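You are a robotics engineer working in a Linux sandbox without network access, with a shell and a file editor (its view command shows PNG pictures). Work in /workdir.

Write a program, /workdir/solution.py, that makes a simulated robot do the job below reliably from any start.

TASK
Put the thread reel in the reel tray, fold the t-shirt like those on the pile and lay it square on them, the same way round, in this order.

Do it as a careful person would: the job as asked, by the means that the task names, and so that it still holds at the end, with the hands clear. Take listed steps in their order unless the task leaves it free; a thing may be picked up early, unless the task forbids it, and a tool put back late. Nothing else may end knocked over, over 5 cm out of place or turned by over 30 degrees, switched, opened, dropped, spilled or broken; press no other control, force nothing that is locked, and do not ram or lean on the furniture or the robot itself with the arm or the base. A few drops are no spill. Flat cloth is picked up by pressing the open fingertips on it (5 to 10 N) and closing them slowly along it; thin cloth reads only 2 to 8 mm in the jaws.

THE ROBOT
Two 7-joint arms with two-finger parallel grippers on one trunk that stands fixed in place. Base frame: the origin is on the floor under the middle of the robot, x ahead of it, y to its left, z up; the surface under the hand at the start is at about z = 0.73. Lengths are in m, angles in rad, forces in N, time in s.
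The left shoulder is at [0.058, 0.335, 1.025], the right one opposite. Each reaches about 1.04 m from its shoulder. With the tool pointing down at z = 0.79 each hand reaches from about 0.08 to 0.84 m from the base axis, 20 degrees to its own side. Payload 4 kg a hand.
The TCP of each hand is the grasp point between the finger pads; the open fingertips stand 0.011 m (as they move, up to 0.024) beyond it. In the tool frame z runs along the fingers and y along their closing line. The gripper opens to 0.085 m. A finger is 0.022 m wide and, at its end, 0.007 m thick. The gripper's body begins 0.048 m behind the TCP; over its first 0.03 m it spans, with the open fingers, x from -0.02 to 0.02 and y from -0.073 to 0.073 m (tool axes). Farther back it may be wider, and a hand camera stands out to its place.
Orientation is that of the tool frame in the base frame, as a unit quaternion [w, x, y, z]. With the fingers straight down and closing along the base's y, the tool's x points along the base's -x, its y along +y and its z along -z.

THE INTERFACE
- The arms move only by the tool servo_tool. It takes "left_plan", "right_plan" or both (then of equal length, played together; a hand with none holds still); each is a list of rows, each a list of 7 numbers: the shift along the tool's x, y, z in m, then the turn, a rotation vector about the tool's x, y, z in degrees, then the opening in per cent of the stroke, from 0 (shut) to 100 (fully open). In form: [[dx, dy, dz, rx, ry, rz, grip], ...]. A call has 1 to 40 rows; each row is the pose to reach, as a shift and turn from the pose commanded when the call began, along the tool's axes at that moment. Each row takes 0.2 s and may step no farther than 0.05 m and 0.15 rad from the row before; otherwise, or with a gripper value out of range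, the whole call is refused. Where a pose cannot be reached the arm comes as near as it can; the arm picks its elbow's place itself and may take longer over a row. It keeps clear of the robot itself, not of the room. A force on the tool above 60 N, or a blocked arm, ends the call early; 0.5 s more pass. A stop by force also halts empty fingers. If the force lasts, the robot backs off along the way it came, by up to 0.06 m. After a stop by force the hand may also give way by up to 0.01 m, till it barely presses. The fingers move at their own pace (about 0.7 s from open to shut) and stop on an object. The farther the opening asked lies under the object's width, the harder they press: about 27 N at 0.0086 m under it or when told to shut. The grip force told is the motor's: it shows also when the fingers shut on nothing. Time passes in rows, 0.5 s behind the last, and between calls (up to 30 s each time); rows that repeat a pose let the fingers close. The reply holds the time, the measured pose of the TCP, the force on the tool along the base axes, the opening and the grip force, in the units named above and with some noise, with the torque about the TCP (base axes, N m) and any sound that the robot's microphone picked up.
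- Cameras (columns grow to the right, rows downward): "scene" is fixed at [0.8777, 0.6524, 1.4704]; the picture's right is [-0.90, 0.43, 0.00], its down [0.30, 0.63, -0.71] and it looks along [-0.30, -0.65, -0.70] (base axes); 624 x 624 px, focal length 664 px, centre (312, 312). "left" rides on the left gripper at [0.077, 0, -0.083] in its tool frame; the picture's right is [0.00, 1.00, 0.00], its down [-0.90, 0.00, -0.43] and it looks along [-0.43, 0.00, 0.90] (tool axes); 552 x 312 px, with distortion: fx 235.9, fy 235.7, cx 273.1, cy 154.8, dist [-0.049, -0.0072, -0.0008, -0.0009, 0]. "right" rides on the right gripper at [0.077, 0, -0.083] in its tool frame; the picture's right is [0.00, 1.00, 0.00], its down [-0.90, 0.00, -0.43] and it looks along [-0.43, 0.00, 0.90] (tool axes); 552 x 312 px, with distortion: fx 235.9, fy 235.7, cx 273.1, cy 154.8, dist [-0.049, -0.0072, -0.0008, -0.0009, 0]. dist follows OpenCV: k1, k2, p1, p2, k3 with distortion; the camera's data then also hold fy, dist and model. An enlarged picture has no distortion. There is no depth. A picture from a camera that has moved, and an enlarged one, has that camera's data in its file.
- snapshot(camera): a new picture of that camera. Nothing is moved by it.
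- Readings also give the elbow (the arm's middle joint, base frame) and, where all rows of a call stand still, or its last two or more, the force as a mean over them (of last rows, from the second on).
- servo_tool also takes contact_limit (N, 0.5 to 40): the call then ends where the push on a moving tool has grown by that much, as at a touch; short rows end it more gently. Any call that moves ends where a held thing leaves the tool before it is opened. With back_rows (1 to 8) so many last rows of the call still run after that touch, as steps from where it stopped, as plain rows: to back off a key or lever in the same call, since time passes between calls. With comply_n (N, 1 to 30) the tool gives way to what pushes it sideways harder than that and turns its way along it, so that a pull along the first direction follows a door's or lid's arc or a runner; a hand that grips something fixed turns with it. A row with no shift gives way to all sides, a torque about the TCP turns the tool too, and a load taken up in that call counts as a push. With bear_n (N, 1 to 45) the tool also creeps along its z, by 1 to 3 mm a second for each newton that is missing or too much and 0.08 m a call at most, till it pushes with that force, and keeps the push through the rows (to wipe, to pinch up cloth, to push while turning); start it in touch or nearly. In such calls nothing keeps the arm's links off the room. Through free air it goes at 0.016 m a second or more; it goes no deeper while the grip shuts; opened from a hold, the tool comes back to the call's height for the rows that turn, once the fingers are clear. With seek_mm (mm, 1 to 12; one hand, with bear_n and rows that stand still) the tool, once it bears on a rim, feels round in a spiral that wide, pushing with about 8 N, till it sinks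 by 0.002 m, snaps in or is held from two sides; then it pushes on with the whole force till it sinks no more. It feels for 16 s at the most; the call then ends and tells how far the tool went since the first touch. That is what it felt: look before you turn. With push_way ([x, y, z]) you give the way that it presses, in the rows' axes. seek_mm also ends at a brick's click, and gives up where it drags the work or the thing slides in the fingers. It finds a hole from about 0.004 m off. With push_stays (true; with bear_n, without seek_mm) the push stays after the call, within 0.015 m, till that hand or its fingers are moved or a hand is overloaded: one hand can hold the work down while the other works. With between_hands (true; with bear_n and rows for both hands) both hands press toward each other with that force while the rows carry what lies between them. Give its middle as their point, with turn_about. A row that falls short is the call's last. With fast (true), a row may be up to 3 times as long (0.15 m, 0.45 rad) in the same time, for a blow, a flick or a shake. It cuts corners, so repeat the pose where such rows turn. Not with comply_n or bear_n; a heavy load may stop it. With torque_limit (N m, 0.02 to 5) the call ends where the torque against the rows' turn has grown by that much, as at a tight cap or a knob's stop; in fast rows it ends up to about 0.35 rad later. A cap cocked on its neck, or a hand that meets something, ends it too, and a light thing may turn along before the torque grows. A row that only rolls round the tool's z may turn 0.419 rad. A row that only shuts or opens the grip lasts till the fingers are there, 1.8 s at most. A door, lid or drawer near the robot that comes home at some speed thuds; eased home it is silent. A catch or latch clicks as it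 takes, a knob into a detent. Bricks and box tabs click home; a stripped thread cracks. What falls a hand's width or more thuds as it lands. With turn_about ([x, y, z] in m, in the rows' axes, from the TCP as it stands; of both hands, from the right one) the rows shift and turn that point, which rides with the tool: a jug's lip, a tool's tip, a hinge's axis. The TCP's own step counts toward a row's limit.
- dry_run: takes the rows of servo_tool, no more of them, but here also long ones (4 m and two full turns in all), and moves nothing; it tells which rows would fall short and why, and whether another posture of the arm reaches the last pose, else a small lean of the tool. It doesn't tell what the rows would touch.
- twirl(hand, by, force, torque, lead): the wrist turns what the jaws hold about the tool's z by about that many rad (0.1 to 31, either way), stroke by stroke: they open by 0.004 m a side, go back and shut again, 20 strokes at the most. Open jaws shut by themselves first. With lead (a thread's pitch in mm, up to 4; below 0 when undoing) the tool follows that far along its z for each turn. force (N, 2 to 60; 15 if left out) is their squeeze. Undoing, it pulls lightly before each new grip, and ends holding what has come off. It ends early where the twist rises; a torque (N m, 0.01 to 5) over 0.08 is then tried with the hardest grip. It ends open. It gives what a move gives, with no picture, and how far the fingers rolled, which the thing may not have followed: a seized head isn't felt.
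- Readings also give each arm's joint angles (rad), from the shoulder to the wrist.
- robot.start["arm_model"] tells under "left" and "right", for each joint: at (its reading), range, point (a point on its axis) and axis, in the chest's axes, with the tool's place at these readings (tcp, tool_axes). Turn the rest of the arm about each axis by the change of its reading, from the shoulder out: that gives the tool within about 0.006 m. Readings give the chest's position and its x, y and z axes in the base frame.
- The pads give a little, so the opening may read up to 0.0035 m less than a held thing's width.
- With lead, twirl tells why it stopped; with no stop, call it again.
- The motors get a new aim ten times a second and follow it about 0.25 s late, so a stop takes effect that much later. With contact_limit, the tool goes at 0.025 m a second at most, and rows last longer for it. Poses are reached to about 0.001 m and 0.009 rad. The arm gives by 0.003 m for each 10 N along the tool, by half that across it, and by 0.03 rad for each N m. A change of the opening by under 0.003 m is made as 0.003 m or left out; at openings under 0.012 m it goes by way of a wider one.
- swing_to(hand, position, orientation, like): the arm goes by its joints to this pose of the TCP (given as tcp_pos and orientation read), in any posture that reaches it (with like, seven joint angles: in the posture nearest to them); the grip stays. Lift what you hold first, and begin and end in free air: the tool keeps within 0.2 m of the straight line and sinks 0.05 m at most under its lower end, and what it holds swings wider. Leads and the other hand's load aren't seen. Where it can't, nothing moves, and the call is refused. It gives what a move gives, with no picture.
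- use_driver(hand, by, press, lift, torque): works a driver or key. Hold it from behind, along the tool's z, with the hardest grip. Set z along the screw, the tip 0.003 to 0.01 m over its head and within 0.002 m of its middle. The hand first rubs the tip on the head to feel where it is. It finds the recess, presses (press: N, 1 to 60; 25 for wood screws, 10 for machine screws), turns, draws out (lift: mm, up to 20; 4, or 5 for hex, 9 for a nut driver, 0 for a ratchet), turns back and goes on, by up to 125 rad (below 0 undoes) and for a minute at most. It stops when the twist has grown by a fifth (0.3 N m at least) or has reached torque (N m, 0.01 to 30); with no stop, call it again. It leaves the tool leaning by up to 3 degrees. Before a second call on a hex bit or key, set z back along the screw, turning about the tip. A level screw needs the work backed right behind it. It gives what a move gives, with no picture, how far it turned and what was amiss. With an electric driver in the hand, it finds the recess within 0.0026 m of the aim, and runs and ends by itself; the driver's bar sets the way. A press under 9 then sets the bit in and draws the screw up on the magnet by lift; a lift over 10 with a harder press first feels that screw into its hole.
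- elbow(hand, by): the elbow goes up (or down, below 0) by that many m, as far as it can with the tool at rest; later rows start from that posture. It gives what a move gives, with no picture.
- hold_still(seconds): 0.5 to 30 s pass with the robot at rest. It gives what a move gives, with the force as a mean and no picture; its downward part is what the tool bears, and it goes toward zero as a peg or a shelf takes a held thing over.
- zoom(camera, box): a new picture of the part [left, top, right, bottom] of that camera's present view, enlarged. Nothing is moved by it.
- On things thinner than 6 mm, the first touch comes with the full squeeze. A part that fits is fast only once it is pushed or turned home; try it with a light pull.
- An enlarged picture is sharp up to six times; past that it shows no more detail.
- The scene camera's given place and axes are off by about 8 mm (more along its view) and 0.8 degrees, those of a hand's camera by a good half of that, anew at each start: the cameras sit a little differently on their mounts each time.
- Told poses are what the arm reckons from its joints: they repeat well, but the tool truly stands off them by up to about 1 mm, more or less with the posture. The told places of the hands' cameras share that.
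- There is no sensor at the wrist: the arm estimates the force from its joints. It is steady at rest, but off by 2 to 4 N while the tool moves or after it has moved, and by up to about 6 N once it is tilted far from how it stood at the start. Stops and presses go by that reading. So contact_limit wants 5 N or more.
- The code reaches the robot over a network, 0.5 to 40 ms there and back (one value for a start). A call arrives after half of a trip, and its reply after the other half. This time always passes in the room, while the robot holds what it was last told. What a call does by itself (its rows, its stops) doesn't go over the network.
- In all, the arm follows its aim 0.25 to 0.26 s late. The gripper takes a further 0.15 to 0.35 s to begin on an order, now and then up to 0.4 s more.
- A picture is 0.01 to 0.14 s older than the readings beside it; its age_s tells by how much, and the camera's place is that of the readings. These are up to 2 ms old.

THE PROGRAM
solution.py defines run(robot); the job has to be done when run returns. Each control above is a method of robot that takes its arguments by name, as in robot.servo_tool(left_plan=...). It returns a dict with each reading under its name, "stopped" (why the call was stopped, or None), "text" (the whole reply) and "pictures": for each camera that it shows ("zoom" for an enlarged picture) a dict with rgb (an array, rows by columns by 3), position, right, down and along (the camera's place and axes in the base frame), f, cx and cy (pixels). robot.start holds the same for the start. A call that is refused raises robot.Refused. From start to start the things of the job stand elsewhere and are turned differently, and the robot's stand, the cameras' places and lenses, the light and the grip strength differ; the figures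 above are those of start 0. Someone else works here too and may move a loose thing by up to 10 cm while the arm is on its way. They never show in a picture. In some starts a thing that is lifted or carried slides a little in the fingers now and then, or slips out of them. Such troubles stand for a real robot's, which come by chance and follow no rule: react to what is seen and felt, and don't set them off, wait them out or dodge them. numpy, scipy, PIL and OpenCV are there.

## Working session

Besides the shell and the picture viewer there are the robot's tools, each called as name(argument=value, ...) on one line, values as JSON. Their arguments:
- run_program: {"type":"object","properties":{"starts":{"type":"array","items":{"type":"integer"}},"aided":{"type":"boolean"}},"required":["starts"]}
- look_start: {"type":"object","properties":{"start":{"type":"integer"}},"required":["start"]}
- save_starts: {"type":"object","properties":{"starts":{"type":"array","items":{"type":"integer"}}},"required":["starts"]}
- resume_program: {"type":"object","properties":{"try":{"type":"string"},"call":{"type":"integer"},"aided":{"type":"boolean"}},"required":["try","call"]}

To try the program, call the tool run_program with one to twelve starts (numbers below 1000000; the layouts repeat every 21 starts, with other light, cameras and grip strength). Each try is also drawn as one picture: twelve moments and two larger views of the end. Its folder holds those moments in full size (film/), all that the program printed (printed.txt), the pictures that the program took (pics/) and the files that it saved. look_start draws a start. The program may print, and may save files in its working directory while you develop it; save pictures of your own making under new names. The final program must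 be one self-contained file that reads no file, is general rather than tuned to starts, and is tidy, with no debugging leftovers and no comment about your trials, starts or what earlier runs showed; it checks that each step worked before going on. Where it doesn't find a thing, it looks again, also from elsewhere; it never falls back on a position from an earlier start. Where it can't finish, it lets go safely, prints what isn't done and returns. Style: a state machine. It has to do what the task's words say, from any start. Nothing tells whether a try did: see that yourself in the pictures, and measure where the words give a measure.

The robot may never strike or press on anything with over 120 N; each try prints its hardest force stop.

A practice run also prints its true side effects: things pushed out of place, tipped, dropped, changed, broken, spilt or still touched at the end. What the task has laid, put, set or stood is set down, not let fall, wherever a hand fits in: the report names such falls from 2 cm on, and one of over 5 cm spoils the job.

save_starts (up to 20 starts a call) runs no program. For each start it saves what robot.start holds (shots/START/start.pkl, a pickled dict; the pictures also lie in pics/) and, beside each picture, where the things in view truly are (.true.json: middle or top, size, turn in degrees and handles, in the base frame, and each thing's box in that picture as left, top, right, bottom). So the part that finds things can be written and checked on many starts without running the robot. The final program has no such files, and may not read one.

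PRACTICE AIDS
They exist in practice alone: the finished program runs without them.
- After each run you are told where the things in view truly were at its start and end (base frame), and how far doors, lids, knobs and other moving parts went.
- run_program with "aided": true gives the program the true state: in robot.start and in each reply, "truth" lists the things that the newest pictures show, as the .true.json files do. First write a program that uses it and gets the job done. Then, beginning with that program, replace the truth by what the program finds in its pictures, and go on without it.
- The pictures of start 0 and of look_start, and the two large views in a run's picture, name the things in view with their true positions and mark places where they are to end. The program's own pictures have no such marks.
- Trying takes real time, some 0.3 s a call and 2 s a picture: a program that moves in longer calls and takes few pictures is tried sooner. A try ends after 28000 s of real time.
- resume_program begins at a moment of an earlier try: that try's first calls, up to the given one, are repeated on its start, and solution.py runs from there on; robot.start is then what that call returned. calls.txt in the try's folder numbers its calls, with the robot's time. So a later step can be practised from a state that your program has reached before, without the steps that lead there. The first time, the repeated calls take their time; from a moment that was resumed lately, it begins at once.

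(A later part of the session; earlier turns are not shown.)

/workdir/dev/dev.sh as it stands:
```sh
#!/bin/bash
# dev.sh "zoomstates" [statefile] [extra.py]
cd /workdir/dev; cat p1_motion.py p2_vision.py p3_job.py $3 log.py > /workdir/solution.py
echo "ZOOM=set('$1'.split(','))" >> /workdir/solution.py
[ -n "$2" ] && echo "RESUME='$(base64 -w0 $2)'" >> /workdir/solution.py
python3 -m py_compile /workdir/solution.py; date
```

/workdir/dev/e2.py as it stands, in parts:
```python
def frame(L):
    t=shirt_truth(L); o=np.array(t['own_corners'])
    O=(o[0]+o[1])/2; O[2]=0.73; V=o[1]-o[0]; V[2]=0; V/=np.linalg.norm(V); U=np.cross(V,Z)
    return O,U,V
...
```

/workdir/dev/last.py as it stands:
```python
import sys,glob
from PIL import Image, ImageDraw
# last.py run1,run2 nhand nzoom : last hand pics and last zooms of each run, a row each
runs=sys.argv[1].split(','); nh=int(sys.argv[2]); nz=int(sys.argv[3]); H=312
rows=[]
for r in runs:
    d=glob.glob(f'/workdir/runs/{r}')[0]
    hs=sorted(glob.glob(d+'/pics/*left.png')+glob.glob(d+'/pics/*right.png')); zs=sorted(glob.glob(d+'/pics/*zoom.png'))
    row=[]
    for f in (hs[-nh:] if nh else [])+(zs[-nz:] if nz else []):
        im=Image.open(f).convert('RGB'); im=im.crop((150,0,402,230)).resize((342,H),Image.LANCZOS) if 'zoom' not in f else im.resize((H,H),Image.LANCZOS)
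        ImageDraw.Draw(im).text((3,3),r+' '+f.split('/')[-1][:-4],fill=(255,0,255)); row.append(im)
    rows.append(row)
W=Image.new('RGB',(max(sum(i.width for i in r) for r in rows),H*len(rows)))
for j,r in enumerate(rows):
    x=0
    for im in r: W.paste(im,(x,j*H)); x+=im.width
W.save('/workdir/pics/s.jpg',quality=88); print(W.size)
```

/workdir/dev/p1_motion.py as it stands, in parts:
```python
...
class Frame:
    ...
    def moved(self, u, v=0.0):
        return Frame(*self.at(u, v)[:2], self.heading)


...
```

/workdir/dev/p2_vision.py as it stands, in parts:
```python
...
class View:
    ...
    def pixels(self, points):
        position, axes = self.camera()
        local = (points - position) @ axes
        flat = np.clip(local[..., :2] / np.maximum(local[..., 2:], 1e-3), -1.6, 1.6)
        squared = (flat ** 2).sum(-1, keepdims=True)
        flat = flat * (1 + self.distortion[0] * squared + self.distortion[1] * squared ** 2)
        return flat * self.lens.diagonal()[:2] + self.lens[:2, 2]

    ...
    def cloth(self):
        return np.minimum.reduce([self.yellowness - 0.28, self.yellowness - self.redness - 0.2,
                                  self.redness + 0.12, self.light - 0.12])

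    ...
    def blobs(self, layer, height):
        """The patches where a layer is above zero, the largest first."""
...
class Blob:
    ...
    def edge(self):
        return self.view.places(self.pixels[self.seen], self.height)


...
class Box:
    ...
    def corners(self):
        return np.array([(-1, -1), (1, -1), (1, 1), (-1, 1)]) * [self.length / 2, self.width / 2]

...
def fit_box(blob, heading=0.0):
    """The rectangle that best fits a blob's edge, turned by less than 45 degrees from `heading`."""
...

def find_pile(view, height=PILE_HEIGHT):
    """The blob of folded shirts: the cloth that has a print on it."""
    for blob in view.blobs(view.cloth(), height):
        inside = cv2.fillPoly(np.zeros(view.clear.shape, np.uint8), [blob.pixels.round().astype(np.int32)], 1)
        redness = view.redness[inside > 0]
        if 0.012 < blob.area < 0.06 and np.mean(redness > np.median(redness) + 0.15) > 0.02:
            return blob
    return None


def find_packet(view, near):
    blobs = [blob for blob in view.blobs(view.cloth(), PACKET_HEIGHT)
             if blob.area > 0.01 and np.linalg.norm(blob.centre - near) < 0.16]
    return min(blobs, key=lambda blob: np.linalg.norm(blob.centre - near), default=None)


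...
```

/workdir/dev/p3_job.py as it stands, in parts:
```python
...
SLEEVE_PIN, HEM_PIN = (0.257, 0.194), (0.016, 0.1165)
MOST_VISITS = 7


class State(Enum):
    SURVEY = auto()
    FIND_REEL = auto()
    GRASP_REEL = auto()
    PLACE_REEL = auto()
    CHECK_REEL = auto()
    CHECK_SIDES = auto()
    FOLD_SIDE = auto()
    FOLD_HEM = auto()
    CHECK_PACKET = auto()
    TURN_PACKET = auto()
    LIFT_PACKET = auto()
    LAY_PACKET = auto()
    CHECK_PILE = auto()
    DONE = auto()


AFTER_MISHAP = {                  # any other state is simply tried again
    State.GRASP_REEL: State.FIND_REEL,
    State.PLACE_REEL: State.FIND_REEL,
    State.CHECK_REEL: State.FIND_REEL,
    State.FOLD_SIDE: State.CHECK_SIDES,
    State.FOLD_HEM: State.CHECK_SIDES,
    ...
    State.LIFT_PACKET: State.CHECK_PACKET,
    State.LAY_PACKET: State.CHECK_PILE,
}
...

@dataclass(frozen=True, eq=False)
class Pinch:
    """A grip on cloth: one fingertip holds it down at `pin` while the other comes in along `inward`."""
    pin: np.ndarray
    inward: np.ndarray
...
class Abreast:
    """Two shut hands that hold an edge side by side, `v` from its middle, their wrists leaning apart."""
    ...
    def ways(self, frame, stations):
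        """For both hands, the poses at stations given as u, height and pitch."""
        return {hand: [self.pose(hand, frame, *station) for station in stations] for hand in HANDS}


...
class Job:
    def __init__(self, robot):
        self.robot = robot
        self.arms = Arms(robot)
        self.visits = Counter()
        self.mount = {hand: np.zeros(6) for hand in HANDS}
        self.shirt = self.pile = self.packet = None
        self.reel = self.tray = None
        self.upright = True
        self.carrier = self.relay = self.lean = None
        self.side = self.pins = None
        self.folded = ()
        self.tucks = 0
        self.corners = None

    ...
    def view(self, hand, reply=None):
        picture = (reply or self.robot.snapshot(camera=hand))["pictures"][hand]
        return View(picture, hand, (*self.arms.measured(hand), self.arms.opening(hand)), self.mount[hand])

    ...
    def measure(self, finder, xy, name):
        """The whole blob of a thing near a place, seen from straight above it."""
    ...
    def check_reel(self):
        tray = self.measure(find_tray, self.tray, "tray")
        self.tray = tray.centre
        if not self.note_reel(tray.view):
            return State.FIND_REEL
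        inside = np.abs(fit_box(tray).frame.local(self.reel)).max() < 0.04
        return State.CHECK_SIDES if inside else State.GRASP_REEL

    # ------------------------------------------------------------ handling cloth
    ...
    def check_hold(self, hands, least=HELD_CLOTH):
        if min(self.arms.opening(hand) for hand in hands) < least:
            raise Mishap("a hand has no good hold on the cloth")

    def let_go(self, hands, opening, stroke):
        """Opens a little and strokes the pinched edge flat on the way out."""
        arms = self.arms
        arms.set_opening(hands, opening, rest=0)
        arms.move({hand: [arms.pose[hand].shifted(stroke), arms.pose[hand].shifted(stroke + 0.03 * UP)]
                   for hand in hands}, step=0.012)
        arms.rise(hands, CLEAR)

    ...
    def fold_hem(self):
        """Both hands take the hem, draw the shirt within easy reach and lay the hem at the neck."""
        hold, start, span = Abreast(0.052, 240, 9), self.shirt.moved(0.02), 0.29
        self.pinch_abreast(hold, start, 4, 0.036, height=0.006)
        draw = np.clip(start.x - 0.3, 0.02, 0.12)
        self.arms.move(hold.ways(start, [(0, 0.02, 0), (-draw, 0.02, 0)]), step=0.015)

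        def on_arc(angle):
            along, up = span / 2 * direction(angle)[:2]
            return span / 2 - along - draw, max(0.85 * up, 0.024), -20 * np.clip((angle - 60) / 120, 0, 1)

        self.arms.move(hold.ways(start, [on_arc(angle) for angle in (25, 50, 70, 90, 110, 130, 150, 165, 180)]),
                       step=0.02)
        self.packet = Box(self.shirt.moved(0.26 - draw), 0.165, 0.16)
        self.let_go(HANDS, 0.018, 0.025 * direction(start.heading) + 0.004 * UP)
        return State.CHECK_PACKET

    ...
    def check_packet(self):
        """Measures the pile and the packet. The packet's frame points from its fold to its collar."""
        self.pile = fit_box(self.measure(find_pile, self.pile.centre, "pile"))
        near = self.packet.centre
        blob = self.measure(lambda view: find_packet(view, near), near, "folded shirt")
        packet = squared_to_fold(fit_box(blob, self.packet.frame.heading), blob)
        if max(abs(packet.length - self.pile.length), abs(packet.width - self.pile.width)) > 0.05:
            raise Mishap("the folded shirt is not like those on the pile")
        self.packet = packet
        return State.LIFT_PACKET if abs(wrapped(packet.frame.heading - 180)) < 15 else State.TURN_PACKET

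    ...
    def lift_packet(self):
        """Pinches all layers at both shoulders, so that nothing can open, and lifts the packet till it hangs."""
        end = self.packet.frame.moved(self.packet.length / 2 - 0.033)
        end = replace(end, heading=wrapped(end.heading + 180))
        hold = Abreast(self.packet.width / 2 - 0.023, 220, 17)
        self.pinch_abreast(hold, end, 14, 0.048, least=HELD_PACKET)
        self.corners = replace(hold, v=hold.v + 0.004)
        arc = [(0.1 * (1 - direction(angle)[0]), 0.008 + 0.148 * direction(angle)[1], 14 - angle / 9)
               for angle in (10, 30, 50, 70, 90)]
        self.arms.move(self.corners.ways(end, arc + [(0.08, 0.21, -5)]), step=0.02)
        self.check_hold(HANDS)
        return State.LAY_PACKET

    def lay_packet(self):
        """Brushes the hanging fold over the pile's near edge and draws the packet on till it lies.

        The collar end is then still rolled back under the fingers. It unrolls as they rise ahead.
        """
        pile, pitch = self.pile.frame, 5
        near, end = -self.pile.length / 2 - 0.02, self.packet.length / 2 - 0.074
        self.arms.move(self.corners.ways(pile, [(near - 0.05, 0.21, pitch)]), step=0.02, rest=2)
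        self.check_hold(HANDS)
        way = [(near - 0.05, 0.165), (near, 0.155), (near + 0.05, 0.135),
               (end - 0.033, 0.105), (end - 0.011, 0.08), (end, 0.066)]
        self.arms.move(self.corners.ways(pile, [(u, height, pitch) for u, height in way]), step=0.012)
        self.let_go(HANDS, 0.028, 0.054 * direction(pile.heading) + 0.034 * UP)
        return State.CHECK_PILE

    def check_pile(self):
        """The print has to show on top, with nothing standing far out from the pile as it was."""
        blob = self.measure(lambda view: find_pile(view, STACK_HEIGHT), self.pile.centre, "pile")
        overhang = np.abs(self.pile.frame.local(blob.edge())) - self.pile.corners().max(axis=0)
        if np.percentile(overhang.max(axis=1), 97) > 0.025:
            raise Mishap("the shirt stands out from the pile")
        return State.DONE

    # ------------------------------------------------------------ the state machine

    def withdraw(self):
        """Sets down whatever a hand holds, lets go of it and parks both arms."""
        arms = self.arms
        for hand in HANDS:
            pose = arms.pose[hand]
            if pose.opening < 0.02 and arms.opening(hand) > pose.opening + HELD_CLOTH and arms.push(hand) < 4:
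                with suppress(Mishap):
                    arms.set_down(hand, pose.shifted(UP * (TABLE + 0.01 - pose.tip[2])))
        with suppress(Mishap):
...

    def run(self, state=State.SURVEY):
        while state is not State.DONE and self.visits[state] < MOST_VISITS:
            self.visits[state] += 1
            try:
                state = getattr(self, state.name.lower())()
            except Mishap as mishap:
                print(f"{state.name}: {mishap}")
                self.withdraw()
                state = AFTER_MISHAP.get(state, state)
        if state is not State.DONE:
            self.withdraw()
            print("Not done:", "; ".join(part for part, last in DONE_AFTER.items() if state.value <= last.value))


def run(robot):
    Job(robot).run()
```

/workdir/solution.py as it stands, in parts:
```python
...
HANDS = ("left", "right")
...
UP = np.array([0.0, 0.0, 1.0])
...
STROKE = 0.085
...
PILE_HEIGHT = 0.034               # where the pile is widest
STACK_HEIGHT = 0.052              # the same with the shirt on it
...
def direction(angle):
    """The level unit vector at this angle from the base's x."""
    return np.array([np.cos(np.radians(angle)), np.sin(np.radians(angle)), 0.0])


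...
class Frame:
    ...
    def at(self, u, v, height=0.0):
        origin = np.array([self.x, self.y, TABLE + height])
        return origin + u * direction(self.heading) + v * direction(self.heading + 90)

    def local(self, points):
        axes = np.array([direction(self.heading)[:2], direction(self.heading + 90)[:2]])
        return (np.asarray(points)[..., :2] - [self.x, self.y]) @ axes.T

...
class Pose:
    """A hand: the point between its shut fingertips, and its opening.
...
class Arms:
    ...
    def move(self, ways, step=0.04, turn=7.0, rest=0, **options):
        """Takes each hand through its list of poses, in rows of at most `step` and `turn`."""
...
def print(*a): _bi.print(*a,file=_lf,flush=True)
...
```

View /workdir/pics/s.jpg

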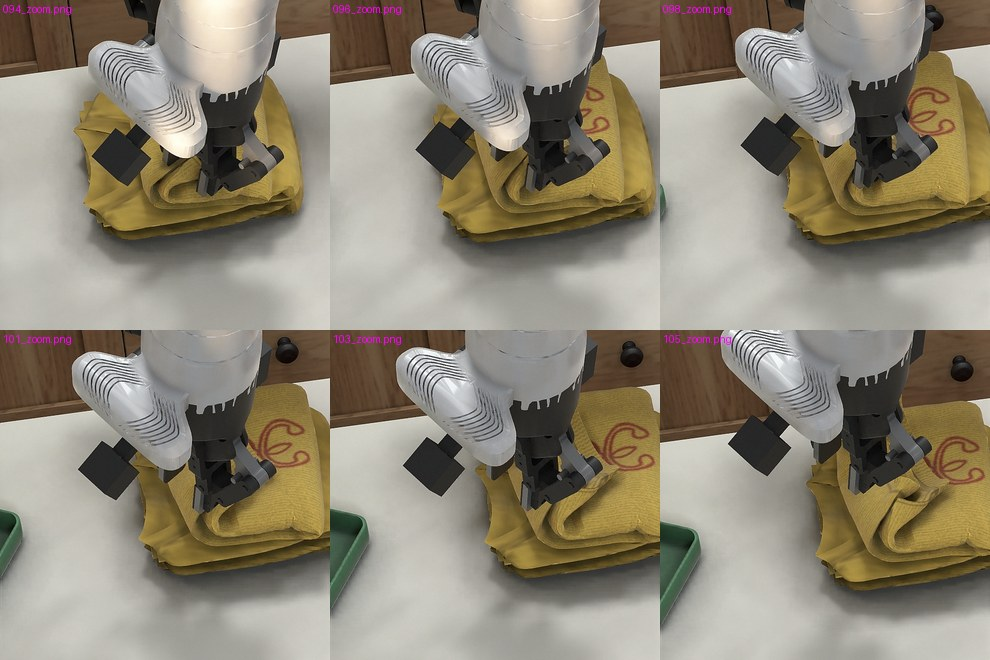

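```bash
cd /workdir/dev && python3 - <<'E'
p=open('p2_vision.py').read()
old=p[p.index('def find_pile('):p.index('def find_packet(')]
new='''def print_share(blob):
    """How much of a patch of cloth is taken up by the red print."""
    inside = cv2.fillPoly(np.zeros(blob.view.clear.shape, np.uint8), [blob.pixels.round().astype(np.int32)], 1)
    redness = blob.view.redness[inside > 0]
    return np.mean(redness > np.median(redness) + 0.15)


def find_pile(view, height=PILE_HEIGHT):
    """The blob of folded shirts: the cloth that has a print on it."""
    return next((blob for blob in view.blobs(view.cloth(), height)
                 if 0.012 < blob.area < 0.06 and print_share(blob) > 0.02), None)


'''
open('p2_vision.py','w').write(p.replace(old,new))
p=open('p3_job.py').read()
p=p.replace("""    CHECK_PILE = auto()
    DONE = auto()
""","""    CHECK_PILE = auto()
    UNROLL_COLLAR = auto()
    GIVE_UP = auto()
    DONE = auto()
""")
old=p[p.index("    State.LAY_PACKET: State.CHECK_PILE,"):p.index("\n\n@dataclass(frozen=True, eq=False)\nclass Pinch")]
p=p.replace(old,'''    State.LAY_PACKET: State.CHECK_PACKET,
    State.UNROLL_COLLAR: State.CHECK_PILE,
}
STEPS = ("put the reel in its tray", "fold the shirt", "lay the shirt square on the pile")
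''')
p=p.replace("MOST_VISITS = 7\n","WHOLE_PRINT = 0.085               # the least share of a folded shirt's top that its print takes up\nMOST_VISITS = 7\n")
p=p.replace("        self.visits = Counter()\n","        self.visits = Counter()\n        self.steps_done = 0\n")
p=p.replace('''        inside = np.abs(fit_box(tray).frame.local(self.reel)).max() < 0.04
        return State.CHECK_SIDES if inside else State.GRASP_REEL
''','''        if np.abs(fit_box(tray).frame.local(self.reel)).max() > 0.04:
            return State.GRASP_REEL
        self.steps_done = 1
        return State.CHECK_SIDES
''')
p=p.replace("        self.packet = packet\n","        self.packet, self.steps_done = packet, 2\n")
p=p.replace('''        way = [(near - 0.05, 0.165), (near, 0.155), (near + 0.05, 0.135),
               (end - 0.033, 0.105), (end - 0.011, 0.08), (end, 0.066)]
        self.arms.move(self.corners.ways(pile, [(u, height, pitch) for u, height in way]), step=0.012)
''','''        way = [(near - 0.05, 0.152), (near, 0.142), (near + 0.05, 0.123),
               (end - 0.03, 0.102), (end - 0.011, 0.08), (end, 0.066)]
        self.arms.move(self.corners.ways(pile, [(u, height, pitch) for u, height in way]), step=0.012)
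        self.check_hold(HANDS)
''').replace("self.packet.length / 2 - 0.074","self.packet.length / 2 - 0.07")
old=p[p.index('    def check_pile(self):'):p.index('    # ------------------------------------------------------------ the state machine')]
p=p.replace(old,'''    def check_pile(self):
        """The whole print has to show on top, with nothing standing far out from the pile as it was."""
        blob = self.measure(lambda view: find_pile(view, STACK_HEIGHT), self.pile.centre, "pile")
        if print_share(blob) < WHOLE_PRINT:
            return State.UNROLL_COLLAR if self.visits[State.UNROLL_COLLAR] < 2 else State.GIVE_UP
        overhang = np.abs(self.pile.frame.local(blob.edge())) - self.pile.corners().max(axis=0)
        return State.DONE if np.percentile(overhang.max(axis=1), 97) < 0.027 else State.GIVE_UP

    def unroll_collar(self):
        """Sweeps two fingertips just over the pile, to turn down a collar end that has stayed rolled back."""
        pile = self.pile.frame
        over, down, through, away = (Pose(pile.at(u, 0, height), pile.heading - 180, 0 * UP, STROKE)
                                     for u, height in ((-0.06, 0.14), (-0.06, 0.055), (0.09, 0.06), (0.1, 0.12)))
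        self.arms.move({"right": [over]})
        self.arms.move({"right": [down, through, away]}, step=0.012)
        return State.CHECK_PILE

''')
old=p[p.index('    def run(self, state'):p.index('\n\ndef run(robot)')]
p=p.replace(old,'''    def give_up(self):
        self.withdraw()
        print("Not done:", "; ".join(STEPS[self.steps_done:]))
        return State.DONE

    def run(self, state=State.SURVEY):
        while state is not State.DONE:
            self.visits[state] += 1
            if self.visits[state] > MOST_VISITS:
                state = State.GIVE_UP
            try:
                state = getattr(self, state.name.lower())()
            except Mishap as mishap:
                print(f"{state.name}: {mishap}")
                self.withdraw()
                state = AFTER_MISHAP.get(state, state)
''')
open('p3_job.py','w').write(p)
E
cat > x3.py <<'E'

def lay_packet(self):
    pile = self.pile.frame; self.corners=Abreast(self.packet.width / 2 - 0.019, 220, 17)
    if not BAD: return _lay(self)
    near, end = -self.pile.length / 2-0.02, self.packet.length / 2 - 0.074
    self.arms.move(self.corners.ways(pile, [(near - 0.05, 0.21, 5)]), step=0.02, rest=2)
    way = [(near - 0.05, 0.165), (near, 0.155), (near + 0.05, 0.135),
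           (end - 0.033, 0.105), (end - 0.011, 0.08), (end, 0.066)]
    self.arms.move(self.corners.ways(pile, [(u, height, 5) for u, height in way]), step=0.012)
    self.let_go(HANDS, 0.028, 0.054 * direction(pile.heading) + 0.034 * UP)
    return State.CHECK_PILE
_lay=Job.lay_packet
Job.lay_packet=lay_packet
E
./dev.sh "" ../runs/021_start37/state_067_lay_packet.pkl x3.py; echo "BAD=True" >> ../solution.py
```

```text
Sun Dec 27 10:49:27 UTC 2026
```

resume_program(try="021_start37", call=67, aided=true)

```text
start 37: the program ran to its end; ended at 179 s after 8 calls; force stops 0; side effects: none; picture: runs/023_start37/film.png
truly, at the start (base frame, m): thread reel middle [0.609, 0.32, 0.751], turned 113.0 degrees; reel tray top [0.774, -0.274, 0.734], turned -118.0 degrees; yellow t-shirt middle [0.593, 0.079, 0.732], its own corners (two of the hem, then the upper outer ends) [[0.406, -0.049, 0.732], [0.416, 0.22, 0.735], [0.688, 0.285, 0.733], [0.673, -0.133, 0.733]], the middle of its top edge [0.753, 0.073, 0.732], 100% lying open; folded yellow t-shirt middle [0.535, -0.286, 0.76], turned -91.0 degrees; folded yellow t-shirt middle [0.532, -0.297, 0.74], turned -94.0 degrees; reel tray middle [0.774, -0.274, 0.741], turned -118.0 degrees
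truly, at the end (base frame, m): thread reel middle [0.772, -0.274, 0.755], turned 62.0 degrees; reel tray top [0.774, -0.274, 0.734], turned -118.0 degrees; yellow t-shirt middle [0.544, -0.288, 0.78], its own corners (two of the hem, then the upper outer ends) [[0.639, -0.278, 0.776], [0.632, -0.32, 0.782], [0.561, -0.257, 0.779], [0.548, -0.318, 0.782]], the middle of its top edge [0.616, -0.294, 0.777], 29% lying open; folded yellow t-shirt middle [0.535, -0.286, 0.76], turned -91.0 degrees; folded yellow t-shirt middle [0.532, -0.297, 0.74], turned -94.0 degrees; reel tray middle [0.774, -0.274, 0.741], turned -118.0 degrees
```

```bash
cd /workdir/dev && ./dev.sh "lay_packet" ../runs/021_start37/state_067_lay_packet.pkl x3.py; echo "BAD=False" >> ../solution.py
```

```text
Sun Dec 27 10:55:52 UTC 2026
```

resume_program(try="021_start37", call=67, aided=true)

```text
start 37: the program ran to its end; ended at 179 s after 10 calls; force stops 0; side effects: none; picture: runs/024_start37/film.png
truly, at the start (base frame, m): thread reel middle [0.609, 0.32, 0.751], turned 113.0 degrees; reel tray top [0.774, -0.274, 0.734], turned -118.0 degrees; yellow t-shirt middle [0.593, 0.079, 0.732], its own corners (two of the hem, then the upper outer ends) [[0.406, -0.049, 0.732], [0.416, 0.22, 0.735], [0.688, 0.285, 0.733], [0.673, -0.133, 0.733]], the middle of its top edge [0.753, 0.073, 0.732], 100% lying open; folded yellow t-shirt middle [0.535, -0.286, 0.76], turned -91.0 degrees; folded yellow t-shirt middle [0.532, -0.297, 0.74], turned -94.0 degrees; reel tray middle [0.774, -0.274, 0.741], turned -118.0 degrees
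truly, at the end (base frame, m): thread reel middle [0.772, -0.274, 0.755], turned 62.0 degrees; reel tray top [0.774, -0.274, 0.734], turned -118.0 degrees; yellow t-shirt middle [0.527, -0.287, 0.781], its own corners (two of the hem, then the upper outer ends) [[0.618, -0.273, 0.78], [0.614, -0.319, 0.78], [0.544, -0.255, 0.78], [0.533, -0.317, 0.782]], the middle of its top edge [0.603, -0.293, 0.776], 29% lying open; folded yellow t-shirt middle [0.535, -0.286, 0.76], turned -91.0 degrees; folded yellow t-shirt middle [0.532, -0.297, 0.74], turned -94.0 degrees; reel tray middle [0.774, -0.274, 0.741], turned -118.0 degrees
```

```bash
cd /workdir/dev; for r in 023 024; do grep -h "JUDGE\|^==\|print\|  top " ../runs/${r}_start37/log.txt | grep -v "^      T" | uniq | sed 's/pile est.*//' | cut -c1-170; done; python3 last.py 023_start37,024_start37 1 3
```

```text
== lay_packet after call 0
== check_pile after call 4
   JUDGE corners(89,81) [[-66, -77], [98, -72], [113, 53], [-52, 83]] mid [23. -3.] neck [81. -7.] top 0.801 
   print 0.099 [-0.048  0.034 -0.027  0.028]
   top [ 0.013 -0.   ] -1.8 0.181x0.161 extent [-0.081 -0.086] [0.111 0.083] over 0.026
== lay_packet after call 0
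== check_pile after call 6
   JUDGE corners(89,81) [[-82, -77], [82, -76], [90, 58], [-74, 84]] mid [ 4. -3.] neck [68. -6.] top 0.799 
   print 0.102 [-0.061  0.021 -0.027  0.027]
   top [ 0.006 -0.001] -1.4 0.169x0.162 extent [-0.08  -0.084] [0.095 0.082] over 0.010
(1278, 624)
```

View /workdir/pics/s.jpg

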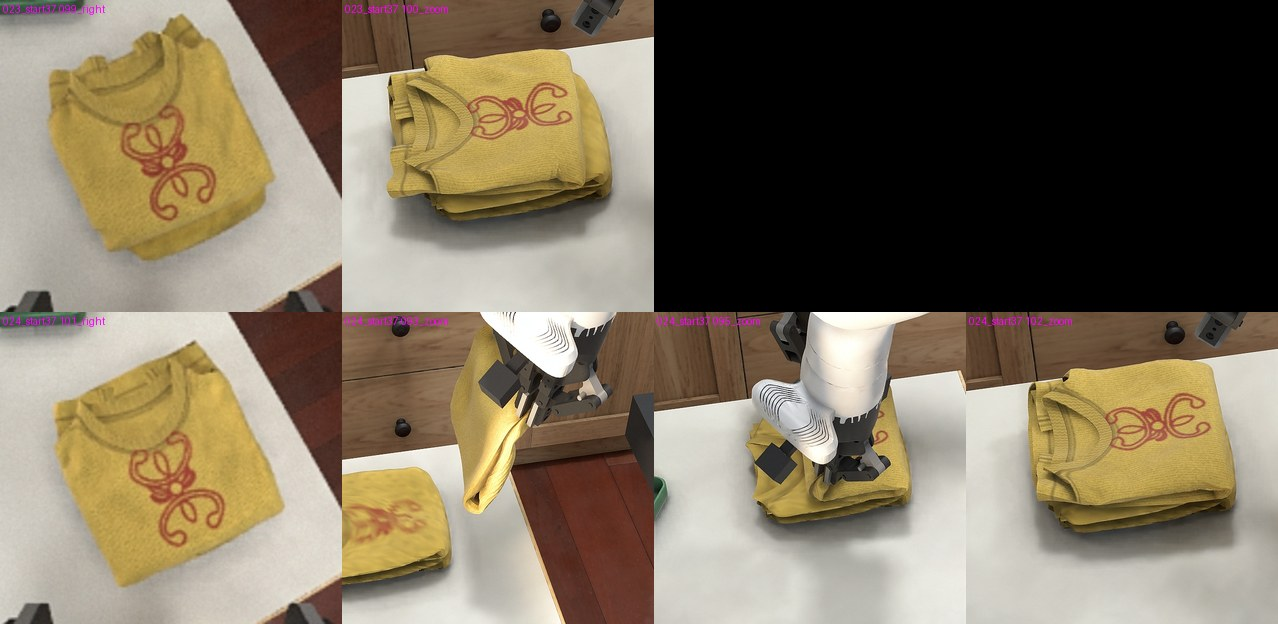

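```bash
cd /workdir/dev && sed -i 's/self.let_go(HANDS, 0.028, 0.054 \* direction(pile.heading) + 0.034 \* UP)/self.let_go(HANDS, 0.028, -0.01 * direction(pile.heading) + 0.02 * UP)/; s/(near - 0.05, 0.165), (near, 0.155), (near + 0.05, 0.135)/(near - 0.05, 0.152), (near, 0.142), (near + 0.05, 0.123)/; s/- 0.074/- 0.085/; s/(end, 0.066)/(end, 0.062)/' x3.py && ./dev.sh "" ../runs/021_start37/state_067_lay_packet.pkl x3.py; echo "BAD=True" >> ../solution.py
```

```text
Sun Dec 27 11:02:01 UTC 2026
```

resume_program(try="021_start37", call=67, aided=true)

```text
start 37: the program ran to its end; ended at 178 s after 8 calls; force stops 0; side effects: none; picture: runs/025_start37/film.png
truly, at the start (base frame, m): thread reel middle [0.609, 0.32, 0.751], turned 113.0 degrees; reel tray top [0.774, -0.274, 0.734], turned -118.0 degrees; yellow t-shirt middle [0.593, 0.079, 0.732], its own corners (two of the hem, then the upper outer ends) [[0.406, -0.049, 0.732], [0.416, 0.22, 0.735], [0.688, 0.285, 0.733], [0.673, -0.133, 0.733]], the middle of its top edge [0.753, 0.073, 0.732], 100% lying open; folded yellow t-shirt middle [0.535, -0.286, 0.76], turned -91.0 degrees; folded yellow t-shirt middle [0.532, -0.297, 0.74], turned -94.0 degrees; reel tray middle [0.774, -0.274, 0.741], turned -118.0 degrees
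truly, at the end (base frame, m): thread reel middle [0.772, -0.274, 0.755], turned 62.0 degrees; reel tray top [0.774, -0.274, 0.734], turned -118.0 degrees; yellow t-shirt middle [0.515, -0.286, 0.78], its own corners (two of the hem, then the upper outer ends) [[0.606, -0.275, 0.781], [0.602, -0.322, 0.784], [0.532, -0.255, 0.779], [0.52, -0.316, 0.782]], the middle of its top edge [0.59, -0.293, 0.776], 29% lying open; folded yellow t-shirt middle [0.535, -0.286, 0.76], turned -91.0 degrees; folded yellow t-shirt middle [0.532, -0.297, 0.74], turned -94.0 degrees; reel tray middle [0.774, -0.274, 0.741], turned -118.0 degrees
```

```bash
cd /workdir/dev; for r in 025; do grep -h "JUDGE\|^==\|print\|  top \|Not d\|MISH" ../runs/${r}_start37/log.txt | grep -v "^      T" | uniq | sed 's/pile est.*//' | cut -c1-170; done; python3 last.py 025_start37 1 3
```

```text
== lay_packet after call 0
== check_pile after call 4
   JUDGE corners(89,81) [[-96, -75], [69, -78], [79, 56], [-85, 85]] mid [-8. -3.] neck [55. -6.] top 0.799 
   print 0.102 [-0.075  0.008 -0.026  0.028]
   top [-0.005 -0.   ] -1.9 0.169x0.163 extent [-0.091 -0.084] [0.085 0.083] over 0.009
(654, 312)
```

View /workdir/pics/s.jpg

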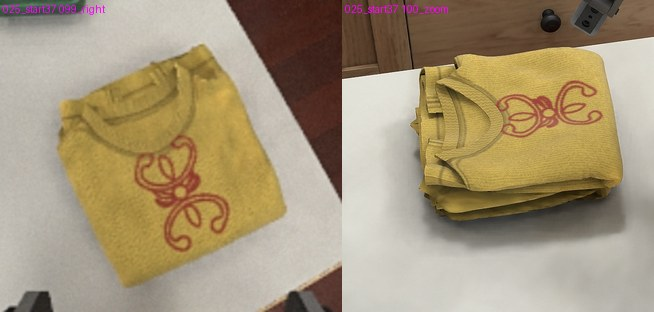

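```bash
cd /workdir/dev && ./dev.sh "" ../runs/021_start37/state_071_check_pile.pkl
```

```text
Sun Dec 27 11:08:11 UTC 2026
```

resume_program(try="021_start37", call=71, aided=true)

```text
start 37: the program ran to its end; ended at 189 s after 9 calls; force stops 0; side effects: none; picture: runs/026_start37/film.png
truly, at the start (base frame, m): thread reel middle [0.609, 0.32, 0.751], turned 113.0 degrees; reel tray top [0.774, -0.274, 0.734], turned -118.0 degrees; yellow t-shirt middle [0.593, 0.079, 0.732], its own corners (two of the hem, then the upper outer ends) [[0.406, -0.049, 0.732], [0.416, 0.22, 0.735], [0.688, 0.285, 0.733], [0.673, -0.133, 0.733]], the middle of its top edge [0.753, 0.073, 0.732], 100% lying open; folded yellow t-shirt middle [0.535, -0.286, 0.76], turned -91.0 degrees; folded yellow t-shirt middle [0.532, -0.297, 0.74], turned -94.0 degrees; reel tray middle [0.774, -0.274, 0.741], turned -118.0 degrees
truly, at the end (base frame, m): thread reel middle [0.772, -0.274, 0.755], turned 62.0 degrees; reel tray top [0.774, -0.274, 0.734], turned -118.0 degrees; yellow t-shirt middle [0.554, -0.288, 0.781], its own corners (two of the hem, then the upper outer ends) [[0.643, -0.277, 0.766], [0.637, -0.322, 0.773], [0.569, -0.257, 0.779], [0.554, -0.318, 0.782]], the middle of its top edge [0.63, -0.3, 0.774], 27% lying open; folded yellow t-shirt middle [0.535, -0.286, 0.76], turned -91.0 degrees; folded yellow t-shirt middle [0.532, -0.297, 0.74], turned -94.0 degrees; reel tray middle [0.774, -0.274, 0.741], turned -118.0 degrees
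```

```bash
cd /workdir/dev; for r in 026; do grep -h "JUDGE\|^==\|print\|  top \|Not d\|MISH\|^\[" ../runs/${r}_start37/log.txt | grep -v "^      T" | uniq | sed 's/pile est.*//' | cut -c1-170; done; python3 last.py 026_start37 1 3
```

```text
== check_pile after call 0
[1] t=177 n17  | l [0.42 0.39 0.95] e1/0 F-1 o84.6 q-0.2,0.2,-0.1,1.9,0.0,1.1,0.2 E1.44
[2] t=179 n7  | r [ 0.467 -0.249  0.93 ] e1/0 F0 o84.6 q0.6,0.2,0.1,2.1,0.6,0.7,-1.4 E1.44
[3] snap right
   JUDGE corners(89,81) [[-65, -77], [46, -87], [46, 73], [-51, 83]] mid [-6. -2.] neck [ -5. -11.] top 0.832 
   print 0.062 [-0.049  0.067 -0.077  0.028]
   top [-0.002 -0.001] -1.9 0.153x0.161 extent [-0.081 -0.089] [0.081 0.082] over 0.011
== unroll_collar after call 4
[5] t=181 n6  | r [ 0.47  -0.282  0.87 ] e0/0 F1 o84.6 q-0.1,0.4,-0.3,1.8,0.1,0.9,-0.3 E1.40
[6] t=187 n27  | r [ 0.629 -0.291  0.85 ] e0/0 F2 o84.6 q-0.1,0.8,-0.2,1.3,0.2,1.1,-0.2 E1.32
== check_pile after call 6
[7] t=189 n7  | r [ 0.467 -0.249  0.93 ] e1/0 F-1 o84.6 q0.8,0.2,0.4,2.1,0.5,0.7,-1.3 E1.44
[8] snap right
   JUDGE corners(89,81) [[-60, -76], [100, -78], [111, 53], [-34, 81]] mid [29. -5.] neck [ 95. -12.] top 0.814 
   print 0.097 [-0.05   0.051 -0.028  0.026]
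   top [ 0.013 -0.   ] -2.2 0.181x0.164 extent [-0.08  -0.087] [0.109 0.087] over 0.025
(966, 312)
```

View /workdir/pics/s.jpg

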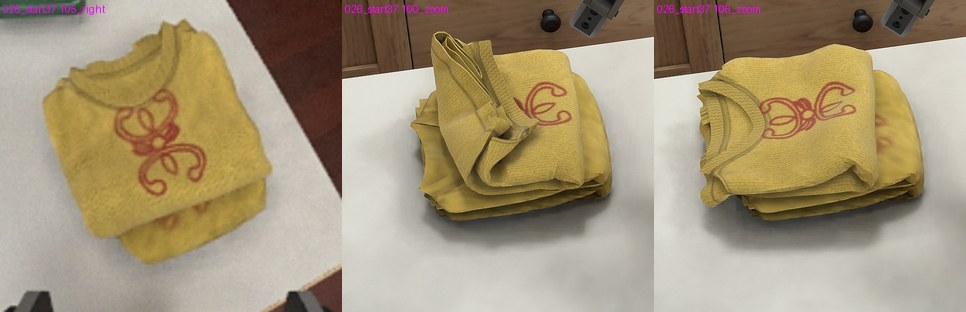

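```bash
cd /workdir/dev && sed -i 's/((-0.06, 0.14), (-0.06, 0.055), (0.09, 0.06), (0.1, 0.12))/((-0.045, 0.14), (-0.045, 0.063), (0.08, 0.07), (0.09, 0.12))/' p3_job.py && ./dev.sh "" ../runs/021_start37/state_071_check_pile.pkl
```

```text
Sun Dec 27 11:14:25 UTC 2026
```

resume_program(try="021_start37", call=71, aided=true)

```text
start 37: the program ran to its end; ended at 188 s after 9 calls; force stops 0; side effects: none; picture: runs/027_start37/film.png
truly, at the start (base frame, m): thread reel middle [0.609, 0.32, 0.751], turned 113.0 degrees; reel tray top [0.774, -0.274, 0.734], turned -118.0 degrees; yellow t-shirt middle [0.593, 0.079, 0.732], its own corners (two of the hem, then the upper outer ends) [[0.406, -0.049, 0.732], [0.416, 0.22, 0.735], [0.688, 0.285, 0.733], [0.673, -0.133, 0.733]], the middle of its top edge [0.753, 0.073, 0.732], 100% lying open; folded yellow t-shirt middle [0.535, -0.286, 0.76], turned -91.0 degrees; folded yellow t-shirt middle [0.532, -0.297, 0.74], turned -94.0 degrees; reel tray middle [0.774, -0.274, 0.741], turned -118.0 degrees
truly, at the end (base frame, m): thread reel middle [0.772, -0.274, 0.755], turned 62.0 degrees; reel tray top [0.774, -0.274, 0.734], turned -118.0 degrees; yellow t-shirt middle [0.545, -0.288, 0.78], its own corners (two of the hem, then the upper outer ends) [[0.64, -0.276, 0.772], [0.633, -0.32, 0.779], [0.562, -0.257, 0.78], [0.55, -0.318, 0.782]], the middle of its top edge [0.617, -0.294, 0.777], 29% lying open; folded yellow t-shirt middle [0.535, -0.286, 0.76], turned -91.0 degrees; folded yellow t-shirt middle [0.532, -0.297, 0.74], turned -94.0 degrees; reel tray middle [0.774, -0.274, 0.741], turned -118.0 degrees
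```

```bash
cd /workdir/dev; for r in 027; do grep -h "JUDGE\|print\|  top \|Not d\|MISH" ../runs/${r}_start37/log.txt | grep -v "^      T" | uniq | sed 's/pile est.*//' | cut -c1-170|tail -3; done; python3 last.py 027_start37 1 1
```

```text
   JUDGE corners(89,81) [[-65, -77], [100, -72], [113, 55], [-51, 83]] mid [24. -3.] neck [82. -7.] top 0.8 
   print 0.097 [-0.047  0.035 -0.027  0.028]
   top [ 0.013 -0.   ] -1.5 0.181x0.161 extent [-0.08  -0.085] [0.109 0.083] over 0.025
(654, 312)
```

View /workdir/pics/s.jpg

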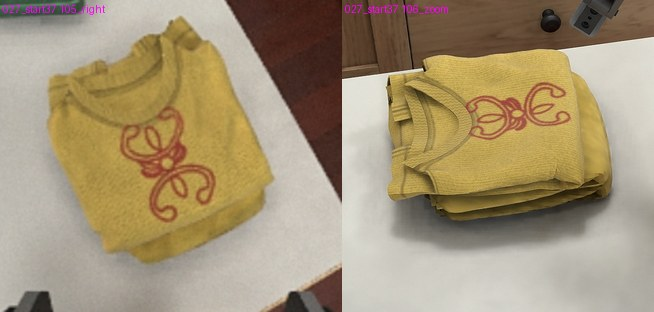

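```bash
cd /workdir/dev && cat > hem.py <<'E'
import re,glob,sys,ast,numpy as np
for f in sorted(glob.glob(f'/workdir/runs/{sys.argv[1]}*/log.txt')):
    st='';out=[];T=None;hd=0
    for l in open(f):
        if l.startswith('      T own'):
            m=re.match(r'\s+T own (\[.*?\]\]) neck (\[.*?\]) top ([\d.]+) corners (\[.*?\]\])',l); T=[np.array(ast.literal_eval(x)) for x in m.groups()]
        if l.startswith('   packet'):
            x,y,h,L,W,px,py,ph=map(float,re.match(r'\s+packet \(([-\d.]+),([-\d.]+),([-\d.]+)\) ([\d.]+)x([\d.]+) pile \(([-\d.]+),([-\d.]+),([-\d.]+)',l).groups())
            d=np.array([np.cos(np.radians(h)),np.sin(np.radians(h))]); n=T[1][:2]@d
            out.append(f"hem-neck {((T[0][:2,:2]@d-n)*1000).round()} end-neck {(np.array([x,y])@d+L/2-n)*1000:.0f}")
    d=np.array([np.cos(np.radians(ph)),np.sin(np.radians(ph))]); n=T[1][:2]@d
    print(f.split('/')[3][4:],' | '.join(out),'| final',((T[0][:2,:2]@d-n)*1000).round(),np.sort((T[3][:,:2]@d-n)*1000).round())
E
python3 hem.py 021
```

```text
start22 hem-neck [-20. -11.] end-neck -3 | hem-neck [-19. -10.] end-neck 1 | final [-3.  7.] [-153. -149.   10.   14.]
start26 hem-neck [-8. -1.] end-neck -5 | hem-neck [-8. -3.] end-neck -1 | final [12. 19.] [-147. -144.   23.   23.]
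start27 hem-neck [-6. -9.] end-neck -4 | hem-neck [-8. -9.] end-neck -0 | final [12.  9.] [-149. -149.   14.   17.]
start30 hem-neck [  2. -11.] end-neck -1 | hem-neck [  2. -11.] end-neck -1 | final [21.  6.] [-145. -144.   17.   24.]
start32 hem-neck [-2. -4.] end-neck -5 | hem-neck [-1. -4.] end-neck 1 | final [19. 12.] [-144. -142.   20.   21.]
start36 hem-neck [-7. -3.] end-neck -2 | hem-neck [-5. -4.] end-neck -0 | final [19. 18.] [-147. -143.   15.   26.]
start37 hem-neck [-1. -0.] end-neck -2 | hem-neck [-1. -0.] end-neck 1 | final [ 7. 23.] [-57. -50.  47.  53.]
start38 hem-neck [ -4. -20.] end-neck -3 | hem-neck [ -5. -21.] end-neck 1 | final [12. -7.] [-149. -149.    4.   16.]
start42 hem-neck [-6. -3.] end-neck -0 | hem-neck [-7. -3.] end-neck -3 | final [13. 19.] [-144. -142.   19.   25.]
start45 hem-neck [  1. -10.] end-neck -4 | hem-neck [  1. -10.] end-neck 1 | final [22.  6.] [-141. -139.   20.   24.]
start52 hem-neck [ -2. -12.] end-neck -3 | hem-neck [ -3. -12.] end-neck 1 | final [17.  4.] [-147. -137.   20.   22.]
start54 hem-neck [ -3. -10.] end-neck -3 | hem-neck [ -3. -10.] end-neck 0 | final [22. 11.] [-143. -129.   16.   26.]
```

```bash
cd /workdir/dev && python3 - <<'E'
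p=open('p3_job.py').read()
p=p.replace('''"""Both hands take the hem, draw the shirt within easy reach and lay the hem at the neck."""''','''"""Both hands take the hem, draw the shirt within easy reach and lay the hem just short of the neck.

        The hem gains on the collar later, when the packet is turned over.
        """''')
p=p.replace("self.shirt.moved(0.02), 0.29\n","self.shirt.moved(0.02), 0.278\n")
p=p.replace("self.packet.length / 2 - 0.033)","self.packet.length / 2 - 0.038)").replace("end, 14, 0.048,","end, 14, 0.053,")
p=p.replace("self.packet.length / 2 - 0.07\n","self.packet.length / 2 - 0.075\n")
open('p3_job.py','w').write(p)
E
grep -n "0.075\|0.278\|0.038\|0.053" p3_job.py | cut -c1-140; ./dev.sh ""
```

```text
358:        hold, start, span = Abreast(0.052, 240, 9), self.shirt.moved(0.02), 0.278
411:        end = self.packet.frame.moved(self.packet.length / 2 - 0.038)
414:        self.pinch_abreast(hold, end, 14, 0.053, least=HELD_PACKET)
428:        near, end = -self.pile.length / 2 - 0.02, self.packet.length / 2 - 0.075
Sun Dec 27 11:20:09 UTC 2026
```

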